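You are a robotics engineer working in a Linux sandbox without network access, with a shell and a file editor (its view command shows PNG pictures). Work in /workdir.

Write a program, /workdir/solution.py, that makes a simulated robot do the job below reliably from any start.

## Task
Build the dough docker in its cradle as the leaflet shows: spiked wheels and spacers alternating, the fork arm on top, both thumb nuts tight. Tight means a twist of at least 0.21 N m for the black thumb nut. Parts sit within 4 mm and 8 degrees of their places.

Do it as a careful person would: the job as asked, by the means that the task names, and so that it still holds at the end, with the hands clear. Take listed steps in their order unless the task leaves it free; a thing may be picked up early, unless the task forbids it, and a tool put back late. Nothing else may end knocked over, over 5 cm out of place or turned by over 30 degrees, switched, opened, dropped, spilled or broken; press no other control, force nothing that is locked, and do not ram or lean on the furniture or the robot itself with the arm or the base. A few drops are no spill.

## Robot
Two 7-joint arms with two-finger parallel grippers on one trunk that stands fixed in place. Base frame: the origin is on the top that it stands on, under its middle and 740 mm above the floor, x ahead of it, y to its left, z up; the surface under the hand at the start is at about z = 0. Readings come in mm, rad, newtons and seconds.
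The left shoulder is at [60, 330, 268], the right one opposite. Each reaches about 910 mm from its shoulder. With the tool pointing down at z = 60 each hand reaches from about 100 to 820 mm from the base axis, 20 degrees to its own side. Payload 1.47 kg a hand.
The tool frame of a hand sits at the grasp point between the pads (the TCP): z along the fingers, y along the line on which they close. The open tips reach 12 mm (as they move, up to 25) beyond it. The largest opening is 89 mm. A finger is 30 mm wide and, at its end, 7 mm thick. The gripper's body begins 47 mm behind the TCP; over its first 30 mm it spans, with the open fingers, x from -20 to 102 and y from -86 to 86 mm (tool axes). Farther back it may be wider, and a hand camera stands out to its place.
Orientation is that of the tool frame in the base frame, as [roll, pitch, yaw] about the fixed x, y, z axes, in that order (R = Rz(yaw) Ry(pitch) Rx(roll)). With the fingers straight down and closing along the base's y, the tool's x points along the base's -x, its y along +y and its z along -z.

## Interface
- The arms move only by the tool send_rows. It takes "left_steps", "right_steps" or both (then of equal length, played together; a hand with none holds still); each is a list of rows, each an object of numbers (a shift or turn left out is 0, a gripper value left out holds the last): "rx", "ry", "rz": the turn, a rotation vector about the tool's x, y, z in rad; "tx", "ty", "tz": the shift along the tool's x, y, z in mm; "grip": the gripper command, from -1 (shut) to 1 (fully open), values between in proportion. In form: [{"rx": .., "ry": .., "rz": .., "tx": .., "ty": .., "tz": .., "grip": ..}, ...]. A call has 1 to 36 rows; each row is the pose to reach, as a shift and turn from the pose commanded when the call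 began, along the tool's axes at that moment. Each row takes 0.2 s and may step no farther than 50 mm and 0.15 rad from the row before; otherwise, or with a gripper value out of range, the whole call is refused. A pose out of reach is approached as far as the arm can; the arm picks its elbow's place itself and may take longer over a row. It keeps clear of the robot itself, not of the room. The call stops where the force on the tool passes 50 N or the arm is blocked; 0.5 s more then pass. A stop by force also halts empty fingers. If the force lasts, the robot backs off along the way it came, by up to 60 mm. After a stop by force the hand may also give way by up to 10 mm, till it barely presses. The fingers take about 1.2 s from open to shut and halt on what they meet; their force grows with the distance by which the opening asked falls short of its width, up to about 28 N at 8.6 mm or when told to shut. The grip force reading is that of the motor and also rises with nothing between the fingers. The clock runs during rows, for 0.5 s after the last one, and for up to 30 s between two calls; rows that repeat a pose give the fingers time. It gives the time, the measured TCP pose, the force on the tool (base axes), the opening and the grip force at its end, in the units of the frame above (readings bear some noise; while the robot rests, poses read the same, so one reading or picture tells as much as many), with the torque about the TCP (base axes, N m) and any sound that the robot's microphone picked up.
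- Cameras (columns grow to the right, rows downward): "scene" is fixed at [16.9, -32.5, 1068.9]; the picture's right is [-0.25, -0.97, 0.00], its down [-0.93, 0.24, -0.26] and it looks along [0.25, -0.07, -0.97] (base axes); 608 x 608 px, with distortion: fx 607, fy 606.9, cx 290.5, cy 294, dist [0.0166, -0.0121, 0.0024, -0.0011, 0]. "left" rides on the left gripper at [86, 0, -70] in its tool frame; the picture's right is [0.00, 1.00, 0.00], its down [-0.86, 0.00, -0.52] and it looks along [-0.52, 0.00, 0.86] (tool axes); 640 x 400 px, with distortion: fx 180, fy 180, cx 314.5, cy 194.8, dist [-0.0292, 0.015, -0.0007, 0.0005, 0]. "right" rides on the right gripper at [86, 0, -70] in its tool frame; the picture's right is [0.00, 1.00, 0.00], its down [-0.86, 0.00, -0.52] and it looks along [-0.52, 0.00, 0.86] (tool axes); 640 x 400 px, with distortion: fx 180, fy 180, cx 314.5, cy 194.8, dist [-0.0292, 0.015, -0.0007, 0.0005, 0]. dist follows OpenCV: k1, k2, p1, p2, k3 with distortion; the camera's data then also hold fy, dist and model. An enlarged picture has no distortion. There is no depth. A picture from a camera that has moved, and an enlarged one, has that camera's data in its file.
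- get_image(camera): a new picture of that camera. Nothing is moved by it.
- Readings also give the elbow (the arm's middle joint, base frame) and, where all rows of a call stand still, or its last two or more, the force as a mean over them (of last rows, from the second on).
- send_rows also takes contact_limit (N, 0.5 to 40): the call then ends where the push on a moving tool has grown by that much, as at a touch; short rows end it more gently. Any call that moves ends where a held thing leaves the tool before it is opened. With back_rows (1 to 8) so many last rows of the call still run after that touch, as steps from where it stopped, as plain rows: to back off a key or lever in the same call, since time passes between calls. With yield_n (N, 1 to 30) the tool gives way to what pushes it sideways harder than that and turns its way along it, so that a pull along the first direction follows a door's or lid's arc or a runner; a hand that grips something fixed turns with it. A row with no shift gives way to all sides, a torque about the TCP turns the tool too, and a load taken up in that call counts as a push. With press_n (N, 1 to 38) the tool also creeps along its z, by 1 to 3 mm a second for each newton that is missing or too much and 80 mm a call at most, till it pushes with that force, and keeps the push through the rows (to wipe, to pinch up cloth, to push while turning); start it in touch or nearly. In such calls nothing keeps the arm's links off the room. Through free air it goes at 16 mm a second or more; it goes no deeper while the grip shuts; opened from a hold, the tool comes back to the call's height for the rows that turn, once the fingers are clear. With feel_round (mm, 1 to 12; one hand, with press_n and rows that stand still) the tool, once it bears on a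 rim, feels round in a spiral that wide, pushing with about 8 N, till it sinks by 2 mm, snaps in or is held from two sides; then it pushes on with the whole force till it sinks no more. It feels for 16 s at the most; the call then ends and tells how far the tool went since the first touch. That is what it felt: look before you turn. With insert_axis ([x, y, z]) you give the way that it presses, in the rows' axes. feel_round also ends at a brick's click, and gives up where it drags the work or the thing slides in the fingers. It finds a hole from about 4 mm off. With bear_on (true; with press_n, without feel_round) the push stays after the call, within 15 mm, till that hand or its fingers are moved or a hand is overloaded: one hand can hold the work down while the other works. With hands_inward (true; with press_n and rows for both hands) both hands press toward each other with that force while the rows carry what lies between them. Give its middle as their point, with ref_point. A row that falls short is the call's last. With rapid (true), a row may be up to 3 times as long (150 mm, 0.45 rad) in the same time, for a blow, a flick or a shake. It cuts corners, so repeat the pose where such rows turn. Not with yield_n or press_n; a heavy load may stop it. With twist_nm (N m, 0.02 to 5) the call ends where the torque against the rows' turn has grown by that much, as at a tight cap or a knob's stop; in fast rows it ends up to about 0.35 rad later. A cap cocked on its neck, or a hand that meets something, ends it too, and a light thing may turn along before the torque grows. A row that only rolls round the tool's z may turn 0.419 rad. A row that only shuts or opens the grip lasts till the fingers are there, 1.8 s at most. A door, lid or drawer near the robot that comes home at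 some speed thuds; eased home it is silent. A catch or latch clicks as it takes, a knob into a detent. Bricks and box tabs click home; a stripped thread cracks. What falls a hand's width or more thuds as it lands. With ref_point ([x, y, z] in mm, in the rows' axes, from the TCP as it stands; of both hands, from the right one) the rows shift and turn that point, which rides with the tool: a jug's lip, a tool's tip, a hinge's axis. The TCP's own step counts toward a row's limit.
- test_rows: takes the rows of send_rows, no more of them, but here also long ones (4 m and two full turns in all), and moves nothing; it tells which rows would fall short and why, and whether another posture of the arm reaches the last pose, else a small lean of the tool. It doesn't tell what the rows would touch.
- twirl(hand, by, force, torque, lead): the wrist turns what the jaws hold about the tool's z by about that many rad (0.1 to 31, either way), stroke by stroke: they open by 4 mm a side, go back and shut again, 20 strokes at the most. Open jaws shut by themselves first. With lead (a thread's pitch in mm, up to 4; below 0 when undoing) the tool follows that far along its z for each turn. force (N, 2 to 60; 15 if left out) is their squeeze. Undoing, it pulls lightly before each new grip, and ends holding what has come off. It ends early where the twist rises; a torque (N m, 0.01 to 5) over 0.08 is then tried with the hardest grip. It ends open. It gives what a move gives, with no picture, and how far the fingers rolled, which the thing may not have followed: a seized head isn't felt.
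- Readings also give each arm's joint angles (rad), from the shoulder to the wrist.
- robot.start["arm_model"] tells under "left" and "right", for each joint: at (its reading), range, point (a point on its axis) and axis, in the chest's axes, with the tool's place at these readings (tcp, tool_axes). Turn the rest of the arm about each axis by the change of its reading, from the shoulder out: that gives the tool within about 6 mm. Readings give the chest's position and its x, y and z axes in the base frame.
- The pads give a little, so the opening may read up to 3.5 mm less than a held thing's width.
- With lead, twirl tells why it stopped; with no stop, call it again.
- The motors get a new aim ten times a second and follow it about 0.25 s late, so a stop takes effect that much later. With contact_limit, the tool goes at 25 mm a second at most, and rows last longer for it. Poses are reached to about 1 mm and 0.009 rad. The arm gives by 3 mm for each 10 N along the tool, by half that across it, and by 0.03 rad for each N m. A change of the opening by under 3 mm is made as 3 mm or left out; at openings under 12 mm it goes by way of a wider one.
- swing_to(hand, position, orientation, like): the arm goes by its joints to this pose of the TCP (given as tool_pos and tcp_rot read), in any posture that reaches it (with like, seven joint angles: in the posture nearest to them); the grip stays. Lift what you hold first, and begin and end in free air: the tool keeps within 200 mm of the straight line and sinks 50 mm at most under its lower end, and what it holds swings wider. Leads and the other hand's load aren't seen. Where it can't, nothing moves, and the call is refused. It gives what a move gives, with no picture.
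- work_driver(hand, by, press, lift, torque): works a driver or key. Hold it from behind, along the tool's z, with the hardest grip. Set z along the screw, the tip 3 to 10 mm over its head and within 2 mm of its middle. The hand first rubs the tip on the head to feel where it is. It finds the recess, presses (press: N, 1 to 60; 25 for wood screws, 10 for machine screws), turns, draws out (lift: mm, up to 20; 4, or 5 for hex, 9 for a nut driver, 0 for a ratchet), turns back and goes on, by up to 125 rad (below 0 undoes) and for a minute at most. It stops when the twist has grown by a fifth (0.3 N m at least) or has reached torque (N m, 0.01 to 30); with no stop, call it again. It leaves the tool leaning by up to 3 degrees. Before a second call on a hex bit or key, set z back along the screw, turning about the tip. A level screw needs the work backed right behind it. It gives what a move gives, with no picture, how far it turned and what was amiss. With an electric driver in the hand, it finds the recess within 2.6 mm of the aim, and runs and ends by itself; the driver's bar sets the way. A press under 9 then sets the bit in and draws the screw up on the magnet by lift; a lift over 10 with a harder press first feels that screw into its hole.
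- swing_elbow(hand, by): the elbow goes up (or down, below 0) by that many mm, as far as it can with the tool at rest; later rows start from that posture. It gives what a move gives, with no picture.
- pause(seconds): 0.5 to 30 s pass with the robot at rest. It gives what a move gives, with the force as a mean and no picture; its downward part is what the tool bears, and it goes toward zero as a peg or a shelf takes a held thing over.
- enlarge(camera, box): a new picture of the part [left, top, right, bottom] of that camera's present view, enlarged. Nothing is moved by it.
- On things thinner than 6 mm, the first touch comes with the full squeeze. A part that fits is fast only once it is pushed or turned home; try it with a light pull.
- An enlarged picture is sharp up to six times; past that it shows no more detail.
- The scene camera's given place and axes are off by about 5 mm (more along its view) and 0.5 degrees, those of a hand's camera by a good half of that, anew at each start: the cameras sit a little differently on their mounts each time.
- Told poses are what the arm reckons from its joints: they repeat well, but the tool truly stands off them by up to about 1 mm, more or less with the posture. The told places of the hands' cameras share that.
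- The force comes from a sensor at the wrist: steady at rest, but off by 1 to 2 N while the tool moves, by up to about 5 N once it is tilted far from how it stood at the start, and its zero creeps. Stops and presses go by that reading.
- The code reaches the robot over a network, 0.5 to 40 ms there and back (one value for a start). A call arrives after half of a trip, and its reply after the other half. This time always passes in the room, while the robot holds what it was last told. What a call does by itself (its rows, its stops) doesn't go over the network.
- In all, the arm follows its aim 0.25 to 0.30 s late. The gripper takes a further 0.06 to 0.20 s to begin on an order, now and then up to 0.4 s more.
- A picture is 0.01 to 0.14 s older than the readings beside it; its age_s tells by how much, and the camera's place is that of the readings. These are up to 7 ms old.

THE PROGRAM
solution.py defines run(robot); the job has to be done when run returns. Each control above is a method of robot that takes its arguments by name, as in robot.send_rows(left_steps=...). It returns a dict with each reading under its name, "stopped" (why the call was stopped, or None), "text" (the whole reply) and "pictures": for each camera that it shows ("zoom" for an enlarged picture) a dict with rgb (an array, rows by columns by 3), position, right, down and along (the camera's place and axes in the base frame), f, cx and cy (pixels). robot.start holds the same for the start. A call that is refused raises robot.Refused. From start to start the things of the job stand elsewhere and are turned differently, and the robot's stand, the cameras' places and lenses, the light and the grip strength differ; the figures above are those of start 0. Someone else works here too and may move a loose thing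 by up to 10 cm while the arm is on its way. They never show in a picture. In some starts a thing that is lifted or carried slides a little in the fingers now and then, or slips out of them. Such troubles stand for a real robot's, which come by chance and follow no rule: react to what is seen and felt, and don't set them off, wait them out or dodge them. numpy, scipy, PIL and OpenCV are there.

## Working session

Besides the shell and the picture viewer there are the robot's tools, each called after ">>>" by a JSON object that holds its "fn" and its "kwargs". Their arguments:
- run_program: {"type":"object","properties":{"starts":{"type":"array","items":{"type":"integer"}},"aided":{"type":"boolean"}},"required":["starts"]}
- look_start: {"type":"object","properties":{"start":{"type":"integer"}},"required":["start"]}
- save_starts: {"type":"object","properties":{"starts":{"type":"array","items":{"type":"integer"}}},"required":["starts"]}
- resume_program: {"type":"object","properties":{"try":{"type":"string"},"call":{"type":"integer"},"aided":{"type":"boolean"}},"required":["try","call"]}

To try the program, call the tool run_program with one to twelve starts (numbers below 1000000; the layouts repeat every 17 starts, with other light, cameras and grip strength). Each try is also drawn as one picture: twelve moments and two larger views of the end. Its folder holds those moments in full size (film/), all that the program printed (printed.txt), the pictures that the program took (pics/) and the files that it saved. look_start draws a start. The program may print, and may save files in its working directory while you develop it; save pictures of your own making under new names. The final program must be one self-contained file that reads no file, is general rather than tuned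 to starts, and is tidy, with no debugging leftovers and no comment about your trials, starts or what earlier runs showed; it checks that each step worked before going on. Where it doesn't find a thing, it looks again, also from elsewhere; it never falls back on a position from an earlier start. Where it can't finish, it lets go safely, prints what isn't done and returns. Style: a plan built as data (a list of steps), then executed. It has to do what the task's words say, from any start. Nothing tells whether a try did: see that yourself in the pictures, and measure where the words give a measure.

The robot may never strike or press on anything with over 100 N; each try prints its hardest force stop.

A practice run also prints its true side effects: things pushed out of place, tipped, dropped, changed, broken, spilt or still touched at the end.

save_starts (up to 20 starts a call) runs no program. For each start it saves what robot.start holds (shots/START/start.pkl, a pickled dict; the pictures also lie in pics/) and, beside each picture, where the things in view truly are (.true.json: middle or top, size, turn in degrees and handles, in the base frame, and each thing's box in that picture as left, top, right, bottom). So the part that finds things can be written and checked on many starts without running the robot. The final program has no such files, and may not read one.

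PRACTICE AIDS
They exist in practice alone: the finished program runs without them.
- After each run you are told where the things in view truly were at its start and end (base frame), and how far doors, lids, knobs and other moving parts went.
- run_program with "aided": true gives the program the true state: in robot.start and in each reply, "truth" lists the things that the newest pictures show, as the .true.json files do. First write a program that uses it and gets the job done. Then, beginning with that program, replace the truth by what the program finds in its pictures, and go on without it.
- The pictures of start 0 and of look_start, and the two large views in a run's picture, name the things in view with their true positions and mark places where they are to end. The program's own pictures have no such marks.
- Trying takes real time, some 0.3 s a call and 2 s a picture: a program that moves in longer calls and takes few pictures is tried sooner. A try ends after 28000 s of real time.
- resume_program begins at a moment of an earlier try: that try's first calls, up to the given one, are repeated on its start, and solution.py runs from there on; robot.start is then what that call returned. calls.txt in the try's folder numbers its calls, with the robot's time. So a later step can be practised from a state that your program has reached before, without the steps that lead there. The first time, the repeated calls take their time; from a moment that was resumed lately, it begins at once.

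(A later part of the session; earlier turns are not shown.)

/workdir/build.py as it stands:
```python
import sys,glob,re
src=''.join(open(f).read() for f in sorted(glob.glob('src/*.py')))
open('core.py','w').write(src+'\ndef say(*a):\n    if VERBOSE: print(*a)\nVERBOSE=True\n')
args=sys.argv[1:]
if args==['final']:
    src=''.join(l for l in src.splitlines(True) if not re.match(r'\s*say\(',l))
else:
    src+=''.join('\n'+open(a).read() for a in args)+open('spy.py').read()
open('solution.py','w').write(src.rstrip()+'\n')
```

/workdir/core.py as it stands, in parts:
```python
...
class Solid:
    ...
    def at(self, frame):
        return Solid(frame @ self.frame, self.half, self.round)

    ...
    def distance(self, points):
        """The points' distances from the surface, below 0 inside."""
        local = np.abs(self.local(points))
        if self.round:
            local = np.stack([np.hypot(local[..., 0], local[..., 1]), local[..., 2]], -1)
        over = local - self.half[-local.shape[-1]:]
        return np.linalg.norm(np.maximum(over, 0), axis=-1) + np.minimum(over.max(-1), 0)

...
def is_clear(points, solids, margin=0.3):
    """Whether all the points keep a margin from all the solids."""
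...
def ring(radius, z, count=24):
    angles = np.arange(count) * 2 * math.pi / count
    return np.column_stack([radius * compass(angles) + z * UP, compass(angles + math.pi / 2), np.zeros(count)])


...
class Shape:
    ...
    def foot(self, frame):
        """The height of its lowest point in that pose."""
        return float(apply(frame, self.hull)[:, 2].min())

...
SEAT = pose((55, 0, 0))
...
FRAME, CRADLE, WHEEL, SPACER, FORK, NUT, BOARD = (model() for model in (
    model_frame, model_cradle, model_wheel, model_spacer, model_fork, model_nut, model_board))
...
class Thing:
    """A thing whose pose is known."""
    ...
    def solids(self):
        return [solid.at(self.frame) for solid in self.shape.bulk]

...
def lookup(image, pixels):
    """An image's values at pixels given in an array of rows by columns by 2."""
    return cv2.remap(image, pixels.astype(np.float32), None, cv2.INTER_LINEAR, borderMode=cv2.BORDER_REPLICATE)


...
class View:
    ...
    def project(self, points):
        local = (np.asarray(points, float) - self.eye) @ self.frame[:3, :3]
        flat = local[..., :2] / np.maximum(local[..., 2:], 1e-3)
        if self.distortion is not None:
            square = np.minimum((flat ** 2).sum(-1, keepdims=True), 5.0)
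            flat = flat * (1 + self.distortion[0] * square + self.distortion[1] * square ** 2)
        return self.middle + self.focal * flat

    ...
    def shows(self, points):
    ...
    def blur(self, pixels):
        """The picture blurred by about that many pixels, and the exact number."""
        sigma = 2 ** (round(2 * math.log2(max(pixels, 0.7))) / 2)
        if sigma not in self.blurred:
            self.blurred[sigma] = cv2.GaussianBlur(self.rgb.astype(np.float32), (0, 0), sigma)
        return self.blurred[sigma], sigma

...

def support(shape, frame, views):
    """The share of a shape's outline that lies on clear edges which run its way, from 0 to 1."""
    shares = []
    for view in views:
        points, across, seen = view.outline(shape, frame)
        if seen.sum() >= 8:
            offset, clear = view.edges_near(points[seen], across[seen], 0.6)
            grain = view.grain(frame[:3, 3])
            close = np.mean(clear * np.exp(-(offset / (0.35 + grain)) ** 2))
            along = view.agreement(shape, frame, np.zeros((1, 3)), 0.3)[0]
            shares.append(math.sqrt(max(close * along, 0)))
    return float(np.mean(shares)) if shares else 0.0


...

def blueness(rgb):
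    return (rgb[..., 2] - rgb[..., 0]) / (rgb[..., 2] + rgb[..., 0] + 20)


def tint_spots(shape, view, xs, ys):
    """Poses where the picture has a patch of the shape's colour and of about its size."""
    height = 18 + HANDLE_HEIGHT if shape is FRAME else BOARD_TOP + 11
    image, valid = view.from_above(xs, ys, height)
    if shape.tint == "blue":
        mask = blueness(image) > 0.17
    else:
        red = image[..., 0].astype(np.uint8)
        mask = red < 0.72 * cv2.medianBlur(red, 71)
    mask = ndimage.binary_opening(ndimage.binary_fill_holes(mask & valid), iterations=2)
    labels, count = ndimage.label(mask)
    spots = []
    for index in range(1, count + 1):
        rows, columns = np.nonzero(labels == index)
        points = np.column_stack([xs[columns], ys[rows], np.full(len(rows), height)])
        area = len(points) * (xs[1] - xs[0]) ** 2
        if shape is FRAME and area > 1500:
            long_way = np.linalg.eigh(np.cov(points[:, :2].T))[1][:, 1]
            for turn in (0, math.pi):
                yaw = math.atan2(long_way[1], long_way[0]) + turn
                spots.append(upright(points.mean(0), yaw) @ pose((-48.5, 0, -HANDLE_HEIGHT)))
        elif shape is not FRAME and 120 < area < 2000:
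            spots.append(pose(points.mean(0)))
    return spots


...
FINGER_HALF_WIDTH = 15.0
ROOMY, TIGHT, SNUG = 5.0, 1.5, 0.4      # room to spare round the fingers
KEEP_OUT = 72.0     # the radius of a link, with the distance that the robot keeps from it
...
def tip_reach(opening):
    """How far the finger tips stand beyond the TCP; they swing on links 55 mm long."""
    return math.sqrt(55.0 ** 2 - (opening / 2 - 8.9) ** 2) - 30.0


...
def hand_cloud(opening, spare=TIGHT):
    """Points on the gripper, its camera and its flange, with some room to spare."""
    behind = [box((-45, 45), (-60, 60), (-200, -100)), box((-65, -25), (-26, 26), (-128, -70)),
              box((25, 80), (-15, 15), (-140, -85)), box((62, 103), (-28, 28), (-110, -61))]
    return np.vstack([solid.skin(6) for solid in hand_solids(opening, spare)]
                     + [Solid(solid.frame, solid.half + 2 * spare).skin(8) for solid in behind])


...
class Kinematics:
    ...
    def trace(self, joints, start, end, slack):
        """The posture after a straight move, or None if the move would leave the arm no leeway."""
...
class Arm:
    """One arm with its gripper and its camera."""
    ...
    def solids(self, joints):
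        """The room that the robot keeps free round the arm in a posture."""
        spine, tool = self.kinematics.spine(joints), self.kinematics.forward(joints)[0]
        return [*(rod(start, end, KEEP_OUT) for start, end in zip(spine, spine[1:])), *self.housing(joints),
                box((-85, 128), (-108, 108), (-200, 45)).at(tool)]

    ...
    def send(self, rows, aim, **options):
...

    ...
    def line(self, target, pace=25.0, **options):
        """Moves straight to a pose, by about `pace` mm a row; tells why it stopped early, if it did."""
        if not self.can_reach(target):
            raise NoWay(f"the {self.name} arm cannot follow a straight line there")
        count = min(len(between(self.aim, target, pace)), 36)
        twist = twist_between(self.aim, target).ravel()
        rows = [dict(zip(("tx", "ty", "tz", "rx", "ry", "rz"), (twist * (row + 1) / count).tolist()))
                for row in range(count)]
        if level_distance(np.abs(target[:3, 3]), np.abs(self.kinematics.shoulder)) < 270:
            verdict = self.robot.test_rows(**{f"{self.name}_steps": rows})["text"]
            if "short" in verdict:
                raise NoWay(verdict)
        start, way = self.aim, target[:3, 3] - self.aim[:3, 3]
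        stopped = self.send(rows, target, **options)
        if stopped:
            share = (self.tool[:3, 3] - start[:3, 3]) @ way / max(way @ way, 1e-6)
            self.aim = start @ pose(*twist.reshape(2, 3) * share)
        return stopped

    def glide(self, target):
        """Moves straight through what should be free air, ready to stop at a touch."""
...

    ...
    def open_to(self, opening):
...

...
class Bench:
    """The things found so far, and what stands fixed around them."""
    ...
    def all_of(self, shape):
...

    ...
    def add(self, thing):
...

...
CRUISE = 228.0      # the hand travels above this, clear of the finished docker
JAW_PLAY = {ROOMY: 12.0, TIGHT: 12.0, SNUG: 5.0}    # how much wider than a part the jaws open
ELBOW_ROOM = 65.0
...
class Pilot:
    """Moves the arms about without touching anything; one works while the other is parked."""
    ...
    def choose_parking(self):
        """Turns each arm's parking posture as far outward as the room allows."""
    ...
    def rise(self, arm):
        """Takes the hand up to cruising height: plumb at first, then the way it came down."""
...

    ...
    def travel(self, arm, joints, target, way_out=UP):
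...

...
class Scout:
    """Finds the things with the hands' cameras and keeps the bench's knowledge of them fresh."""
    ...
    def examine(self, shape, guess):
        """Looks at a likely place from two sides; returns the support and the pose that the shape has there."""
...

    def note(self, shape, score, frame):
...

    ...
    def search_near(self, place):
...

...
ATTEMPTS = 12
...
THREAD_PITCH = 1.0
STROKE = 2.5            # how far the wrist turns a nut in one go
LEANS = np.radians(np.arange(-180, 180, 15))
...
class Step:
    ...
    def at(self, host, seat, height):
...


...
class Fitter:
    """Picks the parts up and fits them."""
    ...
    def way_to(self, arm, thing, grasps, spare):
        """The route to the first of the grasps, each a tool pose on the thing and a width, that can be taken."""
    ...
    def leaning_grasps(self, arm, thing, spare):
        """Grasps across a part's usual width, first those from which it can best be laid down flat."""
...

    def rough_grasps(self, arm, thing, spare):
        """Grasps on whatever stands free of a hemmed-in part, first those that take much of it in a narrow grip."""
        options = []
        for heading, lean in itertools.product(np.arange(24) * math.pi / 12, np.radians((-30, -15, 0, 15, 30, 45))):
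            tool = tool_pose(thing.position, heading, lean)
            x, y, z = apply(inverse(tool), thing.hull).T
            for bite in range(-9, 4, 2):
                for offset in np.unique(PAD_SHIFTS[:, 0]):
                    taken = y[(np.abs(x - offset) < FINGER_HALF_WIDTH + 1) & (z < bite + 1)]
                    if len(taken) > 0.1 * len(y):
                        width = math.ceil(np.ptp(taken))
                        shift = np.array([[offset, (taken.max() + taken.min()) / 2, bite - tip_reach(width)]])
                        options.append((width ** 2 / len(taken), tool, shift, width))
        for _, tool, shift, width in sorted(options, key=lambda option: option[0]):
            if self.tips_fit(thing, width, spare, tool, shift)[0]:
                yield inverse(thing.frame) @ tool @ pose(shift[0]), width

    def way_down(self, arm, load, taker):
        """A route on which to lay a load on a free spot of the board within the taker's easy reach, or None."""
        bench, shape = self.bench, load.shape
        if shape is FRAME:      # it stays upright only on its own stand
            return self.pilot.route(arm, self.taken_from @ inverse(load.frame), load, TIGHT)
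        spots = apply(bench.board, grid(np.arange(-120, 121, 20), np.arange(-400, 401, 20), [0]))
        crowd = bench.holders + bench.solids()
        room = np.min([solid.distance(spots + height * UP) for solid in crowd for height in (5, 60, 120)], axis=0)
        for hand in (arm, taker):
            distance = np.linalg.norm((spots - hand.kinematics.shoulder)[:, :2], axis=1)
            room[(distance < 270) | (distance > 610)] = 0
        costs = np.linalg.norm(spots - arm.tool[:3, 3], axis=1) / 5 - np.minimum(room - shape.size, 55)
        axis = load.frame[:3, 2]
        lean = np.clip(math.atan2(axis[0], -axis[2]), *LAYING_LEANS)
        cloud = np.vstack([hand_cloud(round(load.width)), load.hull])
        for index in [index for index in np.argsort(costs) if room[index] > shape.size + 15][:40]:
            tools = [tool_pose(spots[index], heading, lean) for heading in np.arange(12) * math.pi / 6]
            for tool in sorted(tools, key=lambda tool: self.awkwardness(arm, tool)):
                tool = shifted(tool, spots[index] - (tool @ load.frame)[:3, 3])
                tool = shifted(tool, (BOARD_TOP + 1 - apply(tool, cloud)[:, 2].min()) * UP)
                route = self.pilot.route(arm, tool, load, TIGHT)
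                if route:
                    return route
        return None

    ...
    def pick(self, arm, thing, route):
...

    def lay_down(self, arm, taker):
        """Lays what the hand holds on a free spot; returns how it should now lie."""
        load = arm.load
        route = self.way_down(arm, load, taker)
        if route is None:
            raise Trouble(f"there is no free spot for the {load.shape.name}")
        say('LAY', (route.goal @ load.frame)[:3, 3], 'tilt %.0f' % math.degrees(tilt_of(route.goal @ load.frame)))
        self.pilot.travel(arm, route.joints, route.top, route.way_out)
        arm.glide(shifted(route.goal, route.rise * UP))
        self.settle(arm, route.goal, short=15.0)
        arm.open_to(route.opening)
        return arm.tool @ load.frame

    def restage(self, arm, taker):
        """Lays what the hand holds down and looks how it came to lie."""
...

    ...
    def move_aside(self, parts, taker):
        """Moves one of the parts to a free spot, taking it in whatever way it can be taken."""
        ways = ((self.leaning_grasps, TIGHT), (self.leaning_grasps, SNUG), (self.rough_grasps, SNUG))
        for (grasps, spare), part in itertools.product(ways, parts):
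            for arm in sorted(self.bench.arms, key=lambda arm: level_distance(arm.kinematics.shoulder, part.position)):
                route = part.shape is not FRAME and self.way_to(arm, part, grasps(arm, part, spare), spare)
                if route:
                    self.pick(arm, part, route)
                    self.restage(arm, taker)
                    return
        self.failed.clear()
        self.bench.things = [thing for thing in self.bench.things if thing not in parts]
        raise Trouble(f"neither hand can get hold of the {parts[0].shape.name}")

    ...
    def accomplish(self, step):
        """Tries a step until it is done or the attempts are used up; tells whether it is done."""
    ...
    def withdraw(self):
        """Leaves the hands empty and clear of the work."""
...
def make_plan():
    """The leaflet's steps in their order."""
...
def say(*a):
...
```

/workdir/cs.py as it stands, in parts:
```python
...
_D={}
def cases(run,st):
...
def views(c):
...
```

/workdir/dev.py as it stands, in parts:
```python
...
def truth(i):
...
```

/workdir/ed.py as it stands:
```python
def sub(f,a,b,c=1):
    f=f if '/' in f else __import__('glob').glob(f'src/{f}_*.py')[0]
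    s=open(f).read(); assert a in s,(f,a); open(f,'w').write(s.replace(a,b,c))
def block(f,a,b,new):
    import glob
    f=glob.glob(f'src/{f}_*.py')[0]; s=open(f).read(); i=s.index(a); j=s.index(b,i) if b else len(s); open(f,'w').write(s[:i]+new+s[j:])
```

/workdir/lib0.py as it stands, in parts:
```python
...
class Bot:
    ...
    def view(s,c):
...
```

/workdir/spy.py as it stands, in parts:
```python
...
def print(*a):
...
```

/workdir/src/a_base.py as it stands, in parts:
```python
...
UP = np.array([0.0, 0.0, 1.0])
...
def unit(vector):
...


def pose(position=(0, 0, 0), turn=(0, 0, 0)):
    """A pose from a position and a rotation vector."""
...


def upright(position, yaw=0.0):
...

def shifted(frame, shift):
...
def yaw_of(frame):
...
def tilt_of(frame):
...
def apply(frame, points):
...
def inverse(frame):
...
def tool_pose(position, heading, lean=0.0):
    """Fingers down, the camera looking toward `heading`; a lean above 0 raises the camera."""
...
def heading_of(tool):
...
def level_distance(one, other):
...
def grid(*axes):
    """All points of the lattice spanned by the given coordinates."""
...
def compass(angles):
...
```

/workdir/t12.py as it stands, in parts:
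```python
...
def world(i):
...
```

View /workdir/v/a.png

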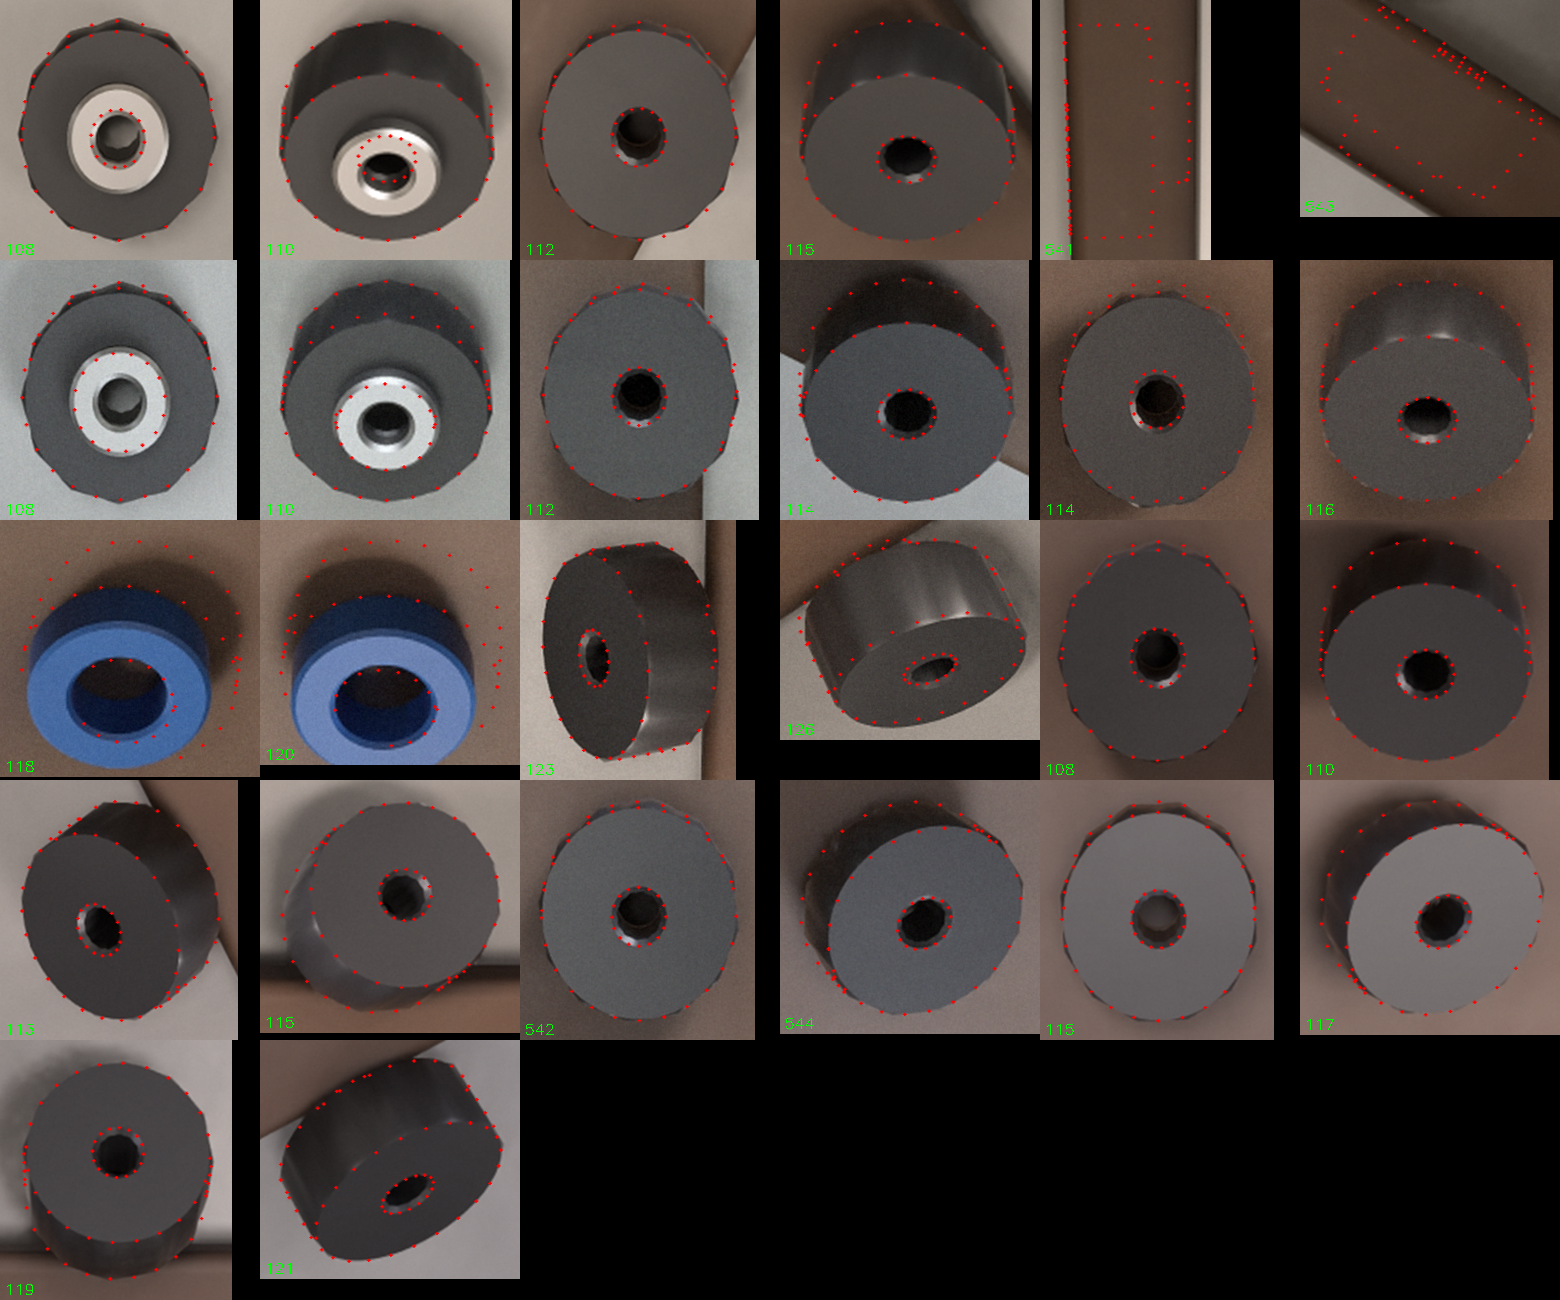

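```bash
cd /workdir && cat > t22.py <<'E'
from cs import *
def meas(frame,view):
    eye=unit(apply(inverse(frame),view.eye)); out=[]
    for radius,z in ((5.3,9),(11.5,9)) if eye[2]>0 else ((5.3,-9),(11.5,-3.2)):
        p=apply(frame,ring(radius,z)[:,:3]); p=p[view.shows(p)]
        if len(p)<6: return None
        out.append(np.median(lookup(view.blur(0)[0],view.project(p)[None])[0],axis=0))
    return eye[2],out[0].sum()/out[1].sum(),blueness(out[1])
for run,st in ((26,50),(22,33),(22,18),(22,24),(26,45),(22,17),(22,23),(22,26),(22,27),(22,29)):
  C=cases(run,st)
  S=[c for c in C if c['shape']=='thumb nut']
  best={}
  for c in S:
    key=(c['who'],)+tuple(v['n'] for v in c['views'])
    if key not in best or best[key]['score']<c['score']: best[key]=c
  out=[]
  for key,c in list(best.items()):
    if c['score']<.55: continue
    m=[meas(c['frame'],v) for v in views(c)]
    out.append('%s%d %.2f t%d '%(key[0][0],key[1],c['score'],np.degrees(tilt_of(c['frame'])))+'/'.join('%.1f,%.1f,%.2f'%x if x else '-' for x in m))
  print(st,' | '.join(out[:16]))
E
OMP_NUM_THREADS=1 python3 t22.py
```

```text
50 e108 0.80 t0 1.0,2.6,-0.06/0.8,2.0,-0.06 | e112 0.78 t2 1.0,1.0,-0.06/0.8,1.0,-0.06 | f493 0.82 t0 1.0,2.5,-0.05 | f493 0.72 t0 1.0,2.5,-0.04/0.8,1.7,-0.04 | s510 0.73 t0 0.7,0.7,-0.04 | e541 0.55 t86 0.0,1.0,-0.11/0.1,1.0,-0.26 | e732 0.66 t1 -/- | e905 0.55 t87 0.0,1.0,-0.11/0.1,1.0,-0.25 | e1047 0.57 t87 0.0,0.9,-0.10/0.0,1.0,-0.05 | e1106 0.59 t92 0.1,1.0,-0.09/0.3,0.8,-0.19 | f1128 0.80 t0 1.0,1.0,-0.04 | f1128 0.78 t0 1.0,1.0,-0.04/0.8,1.1,-0.04
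33 e108 0.83 t178 -1.0,2.5,0.02/-0.9,2.7,0.01 | e112 0.79 t2 1.0,1.0,0.01/0.9,1.0,0.03 | f549 0.82 t0 1.0,1.0,0.03 | f549 0.84 t0 1.0,1.0,0.02/0.8,1.1,0.03 | s561 0.89 t0 0.7,1.2,0.03 | c576 0.77 t0 0.9,1.0,0.02 | f579 0.92 t178 -1.0,2.6,0.02 | f579 0.88 t178 -1.0,2.6,0.01/-1.0,2.9,0.03
18 e114 0.68 t0 1.0,1.0,-0.05/0.8,1.0,-0.05 | e123 0.68 t55 0.6,1.0,-0.05/0.5,1.0,-0.05
24 e108 0.81 t0 1.0,1.0,-0.04/0.9,1.0,-0.03 | e113 0.82 t35 0.8,1.0,-0.02/0.9,1.0,-0.04 | f496 0.81 t0 1.0,1.0,-0.03 | f496 0.83 t0 1.0,1.0,-0.03/0.8,1.0,-0.02 | s508 0.88 t0 0.7,1.1,-0.05 | c523 0.84 t0 0.9,1.0,-0.03 | f527 0.86 t34 0.6,1.0,0.03 | f527 0.72 t33 0.6,1.0,0.03/0.3,1.0,0.02 | e542 0.80 t2 1.0,1.0,0.01/0.9,1.0,0.03 | f546 0.70 t0 1.0,1.0,0.02 | f546 0.68 t0 1.0,1.0,0.02/0.8,1.0,0.03 | s558 0.94 t0 0.7,1.1,-0.01 | c573 0.81 t0 0.9,1.0,0.01
45 e115 0.82 t1 1.0,1.0,-0.01/0.9,1.0,-0.03 | e119 0.78 t34 0.9,1.0,-0.01/0.5,1.0,-0.01
17 e110 0.76 t1 1.0,1.0,-0.02/0.9,1.0,-0.02 | e115 0.74 t1 1.0,1.0,-0.00/0.9,1.0,-0.00
23 e104 0.86 t1 1.0,1.0,-0.05/0.9,1.0,-0.05 | e108 0.81 t0 1.0,1.0,-0.06/0.9,1.0,-0.05 | f526 0.85 t0 1.0,1.0,-0.05 | f526 0.80 t0 1.0,1.0,-0.05/0.8,1.0,-0.05 | s538 0.84 t1 0.7,1.0,-0.05 | c553 0.87 t0 0.9,1.1,-0.06 | f556 0.84 t0 1.0,1.0,-0.06 | f556 0.83 t0 1.0,1.0,-0.06/0.8,1.0,-0.05 | e568 0.82 t1 1.0,1.0,-0.05/0.9,1.0,-0.05 | f573 0.84 t0 1.0,1.0,-0.05 | f573 0.82 t0 1.0,1.0,-0.05/0.8,1.0,-0.06 | s585 0.83 t1 0.7,1.0,-0.06 | c602 0.89 t0 0.9,1.1,-0.06
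26 e106 0.82 t0 0.9,1.0,0.02/0.9,1.0,0.02 | e113 0.81 t0 1.0,1.0,0.01/0.9,1.0,0.01
27 e112 0.79 t0 1.0,1.0,-0.04/0.9,1.0,-0.03 | e116 0.65 t146 -/- | e121 0.84 t1 1.0,1.0,-0.01/0.9,1.0,-0.02
29 e112 0.88 t0 1.0,1.0,-0.05/0.9,1.0,-0.05 | e116 0.82 t0 1.0,1.0,-0.05/0.9,1.0,-0.05 | f560 0.85 t0 1.0,1.0,-0.03 | f563 0.85 t0 1.0,1.0,-0.04 | f567 0.86 t0 1.0,1.0,-0.04 | f567 0.84 t0 1.0,1.0,-0.04/0.8,1.0,-0.04 | s579 0.78 t0 0.7,1.1,-0.04 | c594 0.85 t0 0.9,1.0,-0.04
```

```bash
cd /workdir && grep -n -A22 'PICK right spacer \[ 13' runs/026_start34/trace.txt | sed 's/ head pan.*\]//' | cut -c1-220 | head -60; cat e7.py; grep -n 'BOARD\|LEVEL' runs/026_start34/trace.txt
```

```text
637:PICK right spacer [ 137.4  -401.96   12.4 ] heading 90 tilt 30 [ 7.5   3.97 33.92] 12
638-#503 895s swing r  [141.9, -520.2, 257.3] F [0.4, -0.8, -0.2] M [0.13, 0.09, 0.03] w 66.8 0.1
639-#504 897s send_ r  [141.9, -520.2, 257.3] F [0.4, -0.8, -0.4] M [0.14, 0.09, 0.02] w 16.8 0.1
640-#505 enlarge right 
641-follow spacer 0.92 [ 136.83 -401.45   12.01] by [-0.57  0.51 -0.39] [ 0.48  0.3  -0.  ]
642-#506 test_rows  every row is in reach
643-#507 905s send_ r {'contact_limit': 7.0} [141.1, -421.7, 87.4] F [0.4, -1.1, -0.4] M [0.19, 0.08, 0.03] w 16.8 0.0
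644-#508 enlarge right 
645-follow spacer 0.89 [ 136.76 -401.86   12.49] by [-0.08 -0.41  0.48] [ 0.4   0.03 -0.  ]
646-#509 test_rows  every row is in reach
647-#510 907s send_ r {'contact_limit': 7.0} [141.1, -412.4, 70.8] F [0.2, -1.2, -0.6] M [0.2, 0.05, 0.0] w 16.8 0.1
648-#511 test_rows  every row is in reach
649-#512 910s send_ r {'contact_limit': 5.0} [141.3, -412.7, 45.8] F [0.4, -1.0, 0.0] M [0.13, 0.08, 0.02] w 16.8 0.0
650-#513 911s send_ r  [141.3, -412.6, 45.7] F [0.2, -1.0, -0.2] M [0.16, 0.05, 0.01] w 0.0 23.1
651-#514 912s send_ r  [141.3, -412.6, 45.6] F [0.2, -1.1, -0.3] M [0.18, 0.06, 0.01] w 16.8 0.3
652->> Trouble with the spacer 6 on the axle: the fingers shut to 0 mm, which is not the spacer.
653-#515 test_rows  every row is in reach
654-#516 914s send_ r {'contact_limit': 7.0} [141.3, -412.2, 70.9] F [0.2, -0.7, -0.4] M [0.13, 0.06, 0.01] w 16.8 0.0
655-#517 test_rows  every row is in reach
656-#518 916s send_ r  [141.0, -520.3, 258.3] F [0.5, -1.0, -0.4] M [0.16, 0.09, 0.03] w 16.8 0.1
657-#519 918s swing r  [140.7, -544.5, 289.9] F [0.6, -0.1, -1.4] M [0.03, 0.11, -0.02] w 16.8 0.1
658-#520 enlarge right 
659-hints spacer True [(np.float64(0.48), [117.0, -409.0, 4.0])]
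def rake_tool(point, bearing, roll, side=1):
    """Low edge of the shut fingers at the point; hand leaning toward the bearing."""
    T = tool_pose(point, bearing + side * math.pi / 2) @ pose(turn=(-side * roll, 0, 0))
    e = 7 * np.sign(-T[2, 1])
    return T @ pose((0, -e, -tip_reach(0)))
def run(robot):
    readings = dict(robot.start)
    bench = Bench(robot.start, [Arm(robot, readings, name) for name in ("right", "left")])
    pilot = Pilot(bench); arm = bench.arms[0]
    bench.board = upright((305, -172, 14)); pilot.choose_parking()
    bench.things.append(Thing(FRAME, upright((345, -194, 23), math.radians(36))))
    P, BEAR, DRAG, Z = EXP
    obstacles = pilot.obstacles(arm)
    for side in (1, -1):
        goal = rake_tool(np.array(P, float), math.radians(BEAR), math.radians(32), side)
        say('z', goal[:3, 2], 'x', goal[:3, 0], [round(float(s.distance(apply(goal, hand_cloud(0, SNUG))).min()), 1) for s in bench.rig])
        near = shifted(goal, 25 * UP); top = shifted(near, -goal[:3, 2] * 230)
        joints = pilot.descent(arm, (top, near, goal), obstacles)
        if joints is not None: break
    pilot.travel(arm, joints, top, -goal[:3, 2])
    arm.send([{"grip": -1.0}], arm.aim)
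    arm.glide(near)
    pts = np.array(P) + grid((-40, 40), (-40, 40), (-15,))
    arm.look(pts)
    arm.line(shifted(goal, 4 * UP), 2.5, contact_limit=3.0)
    arm.line(shifted(goal, -Z * UP), 1.0, contact_limit=3.0)
    say('edge at', apply(arm.tool @ inverse(goal), P))
    arm.look(pts)
    start = arm.aim
    for d in (10, 20, 35, 60):
        arm.line(shifted(start, d * compass(math.radians(DRAG))), 4.0)
        arm.look(pts + d * compass(math.radians(DRAG)))
    pilot.rise(arm)
    arm.look(pts + 30 * compass(math.radians(DRAG)))
EXP = ((139.5, -404, 21), -43, -43, 3)
49:BOARD [ 303.94 -170.93   14.  ] -0.06481465949944613
142:LEVEL 0.5545394690705994 [-0.   -0.16  0.22  1.07  0.37  2.32  1.57  1.21  0.86  1.    0.69  0.37  0.47 -0.35  0.64  2.08 -0.82]
```

```bash
cd /workdir && grep -n 'CALIBRATE\|CHECK frame' runs/026_start34/trace.txt; python3 - <<'E'
from ed import *
# nut colours
sub('e','''def support(shape, frame, views):''','''def blueness(rgb):
    return (rgb[..., 2] - rgb[..., 0]) / (rgb[..., 2] + rgb[..., 0] + 20)


def belies_nut(frame, view):
    """Whether the colours speak against a nut in that pose: its knob is grey, and only its hub is bright."""
    facing = unit(apply(inverse(frame), view.eye))[2]
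    circles = [apply(frame, ring(*circle)[:, :3])
               for circle in (((5.3, 9), (11.5, 9)) if facing > 0 else ((5.3, -9), (11.5, -3.2)))]
    circles = [points[view.shows(points)] for points in circles]
    if min(map(len, circles)) < 6:
        return False
    inner, outer = (np.median(lookup(view.blur(0)[0], view.project(points)[None])[0], axis=0) for points in circles)
    return abs(blueness(outer)) > 0.13 or abs(facing) > 0.75 and (inner.sum() > 1.5 * outer.sum()) == (facing > 0)


def support(shape, frame, views):''')
sub('e','''            shares.append(math.sqrt(max(close * along, 0)))
''','''            shares.append(math.sqrt(max(close * along, 0)) * (0.6 if shape is NUT and belies_nut(frame, view) else 1))
''')
sub('e','''def blueness(rgb):
    return (rgb[..., 2] - rgb[..., 0]) / (rgb[..., 2] + rgb[..., 0] + 20)


def tint_spots''','''def tint_spots''')
# drag
sub('f','ROOMY, TIGHT, SNUG = 5.0, 1.5, 0.4      # room to spare round the fingers','ROOMY, TIGHT, SNUG, BARE = 5.0, 1.5, 0.4, 0.0       # room to spare round the fingers')
sub('g','JAW_PLAY = {ROOMY: 12.0, TIGHT: 12.0, SNUG: 5.0}    #','JAW_PLAY = {ROOMY: 12.0, TIGHT: 12.0, SNUG: 5.0, BARE: 0.0}     #')
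block('i','    def rough_grasps','    def way_down','''    def way_to_drag(self, arm, thing):
        """A route that sets a corner of the shut fingers on a part, and a shift that takes it to more room; or None."""
        bench, shape = self.bench, thing.shape
        obstacles, crowd = self.pilot.obstacles(arm, thing), bench.holders + bench.solids(thing)
        shifts = [shift for shift in DRAG * compass(yaw_of(bench.board) + np.arange(24) * math.pi / 12)
                  if is_clear(np.linspace(thing.hull + 2 * UP, thing.hull + 2 * UP + shift, 8)[1:].reshape(-1, 3),
                              obstacles, -1.5)]
        shifts.sort(key=lambda shift: -min(solid.distance(thing.position + shift) for solid in crowd))
        outward = unit((thing.position - arm.kinematics.shoulder) * (1, 1, 0))
        middle = thing.position * (1, 1, 0) + (shape.foot(thing.frame) - 2 * shape.foot(np.eye(4))) * UP
        corners = grid((-FINGER_HALF_WIDTH, FINGER_HALF_WIDTH), (-7, 7), [tip_reach(0)])
        for shift, aside, lean, heading in itertools.product(
                shifts[:4], (0, 4, 8), (0.45, 0.6), (0.7, -0.7, 2.4, -2.4, 1.1, -1.1, 2.0, -2.0)):
            tool = pose(turn=lean * np.cross(UP, outward)) @ tool_pose(0, math.atan2(outward[1], outward[0]) + heading)
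            tool = shifted(tool, middle + aside * outward - min(apply(tool, corners), key=lambda corner: corner[2]))
            end = shifted(tool, shift)
            if is_clear(apply(end, hand_cloud(0, BARE)), obstacles):
                route = self.pilot.route(arm, tool, Thing(shape, inverse(tool) @ thing.frame, 0.5), BARE, 35.0, [thing])
                if route and arm.kinematics.trace(route.joints, route.top, end, 0.04) is not None:
                    return route, shift
        return None

''')
sub('i','''    def lay_down(self, arm, taker):''','''    def drag(self, arm, thing, route, shift):
        """Drags a part that is too hemmed in to be grasped, and looks where it came to lie."""
        say('DRAG', arm.name, thing.position, shift, route.goal[:3, 3], route.goal[:3, 2], math.degrees(heading_of(route.goal)))
        self.pilot.travel(arm, route.joints, route.top, route.way_out)
        arm.open_to(0.0)
        arm.glide(shifted(route.goal, route.rise * UP))
        self.bench.things.remove(thing)
        if arm.line(shifted(route.goal, -5 * UP), 2.0, contact_limit=3.0):
            arm.line(shifted(arm.aim, shift), 2.0, press_n=4.0)
        self.pilot.rise(arm)
        self.scout.search_near(thing.position + shift)

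    def lay_down(self, arm, taker):''')
block('i','        ways = ((self.leaning_grasps, TIGHT)','        self.failed.clear()','''        options = [(part, arm) for part in parts if part.shape is not FRAME for arm in sorted(
            self.bench.arms, key=lambda arm: level_distance(arm.kinematics.shoulder, part.position))]
        for spare, (part, arm) in itertools.product((TIGHT, SNUG), options):
            route = self.way_to(arm, part, self.leaning_grasps(arm, part, spare), spare)
            if route:
                self.pick(arm, part, route)
                return self.restage(arm, taker)
        for part, arm in options:
            way = self.way_to_drag(arm, part)
            if way:
                return self.drag(arm, part, *way)
''')
sub('i','''STROKE = 2.5 ''','''DRAG = 45.0             # how far a hemmed-in part is dragged
STROKE = 2.5 ''')
sub('f','''        stopped = self.send(rows, target, **options)''','''        stopped = self.send(rows, None if "press_n" in options else target, **options)''')
E
python3 build.py; cat t12.py | head -50
```

```text
34:CALIBRATE right [0.87, 0.79] [ 300.6  -226.51   23.  ] tilt 0.13 [ 2.41 -0.43 -0.2 ] [ 0.14 -0.09 -0.  ]
48:CALIBRATE left [0.89, 0.84] [ 300.84 -226.94   23.  ] tilt 0.10 [-0.47 -0.53  1.63] [-0.21  0.15  0.1 ]
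175:CHECK frame in the cradle 0.72 [-1.31 -0.67  1.09] [-0.18  0.26 -0.22]
# offline planning check with true poses
from d2 import *
import sys,time
class R:
    Refused=KeyError
    def __init__(s,st): s.start=st
names={'docker cradle':CRADLE,'docker frame':FRAME,'spiked wheel':WHEEL,'spacer':SPACER,'fork arm':FORK}
def world(i):
    st=start(i); r=R(st); rd=dict(st)
    bench=Bench(st,[Arm(r,rd,n) for n in ('right','left')]); pilot=Pilot(bench); f=Fitter(bench,pilot,None)
    bench.board=upright(F(i)*(1,1,0)+(-115,293,14)); pilot.choose_parking()
    for t in truth(i):
        sh=names.get(t['name']) or (NUT if 'nut' in t['name'] else None)
        if sh is None: continue
        P=upright(t['centre'],math.radians(t.get('yaw') or 0))
        if sh is CRADLE: P=P@pose((-34.8,0,-32.5))
        if sh is FRAME: P=P@pose((0,0,-77.3))
        if t.get('tilt',0)>5: P=pose(t['centre'],(0,-math.radians(t['tilt']),0))
        bench.add(Thing(sh,P))
    return bench,pilot,f
if __name__=='__main__':
  for i in map(int,sys.argv[1:]) if sys.argv[1:] else range(17):
    t0=time.time(); bench,pilot,f=world(i); plan=make_plan(); out=[]
    print(i,'park',[round(a.parking[0],1) for a in bench.arms],'cradle',bench.the(CRADLE).position.round(),round(math.degrees(yaw_of(bench.the(CRADLE).frame))),{s.name:bench.missing(s) for s in KINDS if bench.missing(s)})
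    for step in plan:
        sh=step.shape
        takers=[(a,st) for st in sh.styles for a in bench.arms if f.way_in(a,step,Thing(sh,inverse(grasp_pose(sh,0,*st))))]
        parts=bench.all_of(sh); s=''.join(sorted({a.name[0] for a,_ in takers})) or 'NONE'
        got=None
        for spare,part,(arm,st) in itertools.product((ROOMY,TIGHT),parts,takers):
            part.frame=righted(part)
            if f.way_to(arm,part,f.square_grasps(arm,part,st),spare): got=part; s+=':'+arm.name[0].upper()+('' if spare==ROOMY else 't')+(str(st) if st!=sh.styles[0] else ''); break
        if not got and parts:
            got=parts[0]; a,h,g=next(((a,h,g) for g,sp in ((f.leaning_grasps,TIGHT),(f.leaning_grasps,SNUG),(f.rough_grasps,SNUG)) for a in sorted(bench.arms,key=lambda a:level_distance(a.kinematics.shoulder,got.position)) for h in [f.way_to(a,got,g(a,got,sp),sp)] if h),(None,None,None)); s+=':'+(a.name[0]+g.__name__[0].upper()+'%.0f%s'%(math.degrees(math.asin(h.goal[2,0])),h.load.frame[:3,3].round(1))+('' if f.way_down(a,h.load,takers[0][0]) else 'NOLAY') if h else 'NOHOLD')
        if got: bench.things.remove(got)
        if sh is FRAME:
            c=bench.the(CRADLE); bench.things.remove(c); bench.things.append(Thing(FRAME,c.frame@SEAT)); bench.built.append(Thing(CRADLE,inverse(SEAT)))
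        else: bench.built.append(Thing(sh,step.seat))
        out.append(s)
    print('   ',' | '.join(out),'%.0fs'%(time.time()-t0),flush=True)
```

```bash
cd /workdir && sed -i 's/((f.leaning_grasps,TIGHT),(f.leaning_grasps,SNUG),(f.rough_grasps,SNUG))/((f.leaning_grasps,TIGHT),(f.leaning_grasps,SNUG))/' t12.py && grep -E 'EXAMINE|PICK' runs/026_start34/trace.txt | cut -c1-90 | head -36; cat > t23.py <<'E'
from t12 import *
bench,pilot,f=world(0)
sp=min(bench.all_of(SPACER),key=lambda p:level_distance(p.position,(138,-402)))
for other in bench.all_of(SPACER):
    if other is not sp: bench.things.remove(other)
bench.board=upright((303.94,-170.93,14),0)
for P in (pose((137,-402,12.5),(0,-math.radians(52),0)),pose((130,-402,4.5)),pose((116,-409,4.5)),pose((110,-400,4.5)),pose((130,-425,4.5)),pose((116,-440,4.5))):
    sp.frame=P; t0=time.time(); arm=bench.arms[0]
    g=[bool(f.way_to(arm,sp,f.leaning_grasps(arm,sp,s),s)) for s in (TIGHT,SNUG)]; t1=time.time()
    w=f.way_to_drag(arm,sp)
    print(P[:3,3],g,round(t1-t0),w and (w[1],w[0].goal[:3,3],w[0].goal[:3,2],round(math.degrees(heading_of(w[0].goal)))),round(time.time()-t1))
E
OMP_NUM_THREADS=1 python3 t23.py
```

```text
EXAMINE frame 0.69 [ 419.51 -465.75   17.84] yaw -90.0 tilt 0.1
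EXAMINE spiked wheel 0.72 [404.56 107.23  31.22] yaw -0.1 tilt 0.6
EXAMINE spiked wheel 0.79 [404.95 195.31  32.07] yaw 0.0 tilt 0.1
EXAMINE spiked wheel 0.76 [314.57 107.42  31.37] yaw -0.1 tilt 0.2
EXAMINE spiked wheel 0.76 [314.11  19.66  33.32] yaw 0.0 tilt 0.3
EXAMINE spiked wheel 0.68 [314.44 195.31  32.57] yaw 0.0 tilt 0.4
EXAMINE spiked wheel 0.79 [404.65  19.42  32.21] yaw -0.1 tilt 0.2
EXAMINE spiked wheel 0.77 [224.4   19.56  31.86] yaw 0.0 tilt 0.3
EXAMINE spacer 0.85 [ 299.31 -370.81   19.5 ] yaw -0.0 tilt 0.7
EXAMINE spacer 0.95 [ 286.64 -549.48   19.19] yaw -0.0 tilt 0.1
EXAMINE spacer 0.9 [ 212.06 -510.31   18.87] yaw -0.0 tilt 0.7
EXAMINE spacer 0.85 [ 271.24 -407.93   18.97] yaw -0.0 tilt 0.3
EXAMINE spacer 0.89 [ 114.23 -525.11    4.15] yaw -0.0 tilt 0.2
EXAMINE spacer 0.92 [ 137.4  -401.96   12.96] yaw 0.1 tilt 51.6
EXAMINE fork arm 0.94 [ 360.53 -460.46   29.64] yaw 90.0 tilt 0.2
EXAMINE thumb nut 0.75 [214.74 106.57  25.08] yaw -0.0 tilt 0.8
EXAMINE thumb nut 0.75 [170.67 240.83  22.18] yaw 0.0 tilt 0.9
PICK right frame [ 419.51 -465.75   18.  ] heading -90 tilt 33 [-36.05   0.    81.44] 27.0
PICK right spiked wheel [314.11  19.66  31.  ] heading -135 tilt 0 [ 0.   -0.   16.81] 54.
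PICK right spacer [ 299.31 -370.81   18.5 ] heading 165 tilt 0 [ 0.   -0.   21.88] 25.0
PICK right spiked wheel [404.65  19.42  31.  ] heading -135 tilt 0 [ 0.   -0.   16.81] 54.
PICK right spacer [ 212.06 -510.31   18.5 ] heading 135 tilt 0 [-0.   -0.   21.88] 25.0
PICK right spiked wheel [224.4   19.56  31.  ] heading -105 tilt 0 [ 0.    0.   16.81] 54.
PICK right spacer [ 286.64 -549.48   18.5 ] heading 135 tilt 0 [-0.   -0.   21.88] 25.0
PICK right spiked wheel [314.57 107.42  31.  ] heading -135 tilt 0 [ 0.   -0.   16.81] 54.
PICK right spacer [ 271.24 -407.93   18.5 ] heading 165 tilt 15 [10.5   0.   22.38] 25.0
EXAMINE spacer 0.88 [ 264.14 -511.43   18.21] yaw -15.1 tilt 0.1
PICK right spacer [ 264.14 -511.43   18.5 ] heading 135 tilt 0 [ 0.   -0.   21.88] 25.0
PICK right spiked wheel [404.56 107.23  31.  ] heading -135 tilt 0 [ 0.   -0.   16.81] 54.
PICK right spacer [ 114.23 -525.11    4.5 ] heading 105 tilt 15 [10.5   0.   22.38] 25.0
EXAMINE spacer 0.86 [ 182.72 -570.46   19.51] yaw 14.8 tilt 0.7
PICK right spacer [ 182.72 -570.46   18.5 ] heading 120 tilt 0 [-0.   -0.   21.88] 25.0
PICK right spiked wheel [314.44 195.31  31.  ] heading -105 tilt 0 [ 0.    0.   16.81] 54.
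PICK right spacer [ 137.4  -401.96   12.4 ] heading 90 tilt 30 [ 7.5   3.97 33.92] 12
EXAMINE spacer 0.96 [ 116.33 -409.08    4.7 ] yaw -0.0 tilt 0.2
PICK right spacer [ 116.33 -409.08    4.5 ] heading 105 tilt 30 [-4.5  -0.01 31.96] 22
[ 137.  -402.    12.5] [False, False] 9 (array([ -0., -45.,   0.]), array([ 132.19, -411.46,   36.71]), array([-0.41,  0.39, -0.83]), 15) 0
[ 130.  -402.     4.5] [False, False] 20 (array([ -0., -45.,   0.]), array([ 127.54, -414.08,   36.4 ]), array([-0.39,  0.4 , -0.83]), 13) 1
[ 116.  -409.     4.5] [False, False] 17 (array([ 11.65, -43.47,   0.  ]), array([ 114.02, -423.82,   36.4 ]), array([-0.33,  0.46, -0.83]), 4) 1
[ 110.  -400.     4.5] [False, False] 18 None 0
[ 130.  -425.     4.5] [False, True] 18 (array([ -0., -45.,   0.]), array([ 126.84, -427.97,   38.06]), array([-0.34,  0.45, -0.83]), -19) 2
[ 116.  -440.     4.5] [True, True] 19 (array([ 11.65, -43.47,   0.  ]), array([ 106.38, -443.58,   36.53]), array([-0.2 ,  0.39, -0.9 ]), -2) 1
```

```bash
cd /workdir && grep -E '^follow frame' runs/026_start34/trace.txt | tail -1; grep -n 'CHECK' runs/026_start34/trace.txt | tail -2; python3 - <<'E'
from cs import *
import pickle
print([t for t in truth(0) if 'cradle' in t['name']])
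E
cat > e8.py <<'E'
def run(robot):
    readings = dict(robot.start)
    bench = Bench(robot.start, [Arm(robot, readings, name) for name in ("right", "left")])
    pilot = Pilot(bench); scout = Scout(robot, bench, pilot); fitter = Fitter(bench, pilot, scout)
    bench.board = upright((303.94, -170.93, 14)); pilot.choose_parking(); scout.surveyed = True
    for arm, (p, r) in zip(bench.arms, (((2.41, -0.43, -0.2), (0.14, -0.09, 0)), ((-0.47, -0.53, 1.63), (-0.21, 0.15, 0.1)))):
        arm.mend = inverse(arm.mount) @ pose((0, 0, 0.55)) @ arm.mount @ pose(p, np.radians(r))
    cradle = upright((300.6, -226.5, 22.5), math.radians(36))
    bench.things.append(Thing(FRAME, cradle @ SEAT)); bench.built.append(Thing(CRADLE, inverse(SEAT)))
    plan = make_plan()
    for step in plan[1:12]: bench.built.append(Thing(step.shape, step.seat))
    bench.add(Thing(WHEEL, upright((404.95, 195.3, 31)))); bench.add(Thing(FORK, upright((360.5, -460.5, 29), math.pi / 2)))
    bench.add(Thing(NUT, upright((214.7, 106.6, 23)))); bench.add(Thing(NUT, upright((170.7, 240.8, 23))))
    bench.holders += [s.at(upright((419.5, -465.75, 18), -math.pi / 2)) for s in FRAME.holder]
    scout.note(SPACER, *scout.examine(SPACER, pose(EXP)))
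    global ATTEMPTS; ATTEMPTS = 2
    fitter.accomplish(plan[12])
    fitter.withdraw()
EXP = (137, -402, 12)
E
python3 build.py e8.py
```

```text
follow frame 0.76 [ 344.19 -194.74   22.99] by [-0.1  -0.14  0.27] [-0.   -0.03  0.02]
601:CHECK spacer 5 on the axle 0.79 [-0.53  1.68 -4.99] [-0.2  -0.08 -9.74]
636:CHECK spiked wheel 6 on the axle 0.73 [-0.14  0.18 -0.38] [-0.14 -0.06 -0.29]
[{'name': 'docker cradle', 'centre': [329.0, -205.0, 56.0], 'size': [250.0, 100.0, 83.0], 'yaw': 37.0, 'tilt': 0, 'foot_top_z': [14.0, 97.0], 'box': [186, 15, 324, 177]}]
```

```bash
cd /workdir && sed -i 's/math.radians(36)/math.radians(36.5)/' e8.py && python3 build.py e8.py
```

```text
(no output)
```

>>> {"fn": "resume_program", "kwargs": {"try": "026_start34", "call": 502}}

```text
start 34: the program ran to its end; ended at 1131 s after 152 calls; force stops 0; side effects: docker spacer4 on the floor; picture: runs/028_start34/film.png
truly, at the start (base frame, mm): docker cradle middle [329.0, -205.0, 56.0], turned 37.0 degrees; docker frame middle [420.0, -465.0, 95.0], turned -90.0 degrees; spiked wheel middle [405.0, 20.0, 31.0], turned -90.0 degrees; spacer middle [300.0, -370.0, 19.0], turned -90.0 degrees; spiked wheel middle [405.0, 108.0, 31.0], turned -90.0 degrees; spacer middle [272.0, -408.0, 19.0], turned 89.0 degrees; spiked wheel middle [405.0, 196.0, 31.0], turned -90.0 degrees; spacer middle [287.0, -549.0, 19.0], turned 31.0 degrees; spiked wheel middle [315.0, 20.0, 31.0], turned -90.0 degrees; spacer middle [213.0, -510.0, 19.0], turned -136.0 degrees; spiked wheel middle [315.0, 108.0, 31.0], turned -90.0 degrees; spacer middle [138.0, -402.0, 12.0], turned 156.0 degrees; spiked wheel middle [315.0, 196.0, 31.0], turned -90.0 degrees; spiked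 wheel middle [225.0, 20.0, 31.0], turned -90.0 degrees; fork arm middle [361.0, -460.0, 29.0], turned -90.0 degrees; black thumb nut middle [171.0, 242.0, 23.0], turned 172.0 degrees
truly, at the end (base frame, mm): docker cradle middle [329.0, -205.0, 56.0], turned 37.0 degrees; docker frame middle [345.0, -194.0, 100.0], turned 36.0 degrees; spiked wheel middle [277.0, -244.0, 58.0], turned -144.0 degrees; spiked wheel middle [277.0, -244.0, 114.0], turned -144.0 degrees; spiked wheel middle [405.0, 196.0, 31.0], turned -90.0 degrees; spiked wheel middle [277.0, -244.0, 39.0], turned -144.0 degrees; spiked wheel middle [276.0, -244.0, 95.0], turned -144.0 degrees; spacer middle [-1568.0, 63.0, -727.0], turned 11.0 degrees; spiked wheel middle [276.0, -244.0, 133.0], turned -174.0 degrees; spiked wheel middle [277.0, -244.0, 77.0], turned -174.0 degrees; fork arm middle [361.0, -460.0, 29.0], turned -90.0 degrees; black thumb nut middle [171.0, 242.0, 23.0], turned 172.0 degrees; black thumb nut middle [215.0, 107.0, 23.0], turned -66.0 degrees; checked napkin middle [298.0, 502.0, 21.0], its own corners [[406.0, 560.0, 1.0], [346.0, 423.0, 1.0], [324.0, 463.0, 29.0], [163.0, 610.0, 1.0]], 27% lying open; frame rack middle [392.0, -453.0, 46.0], turned -90.0 degrees
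Trouble with the spacer 6 on the axle: the spacer is not to be seen.
Trouble with the spacer 6 on the axle: the spacer is not to be seen.
```

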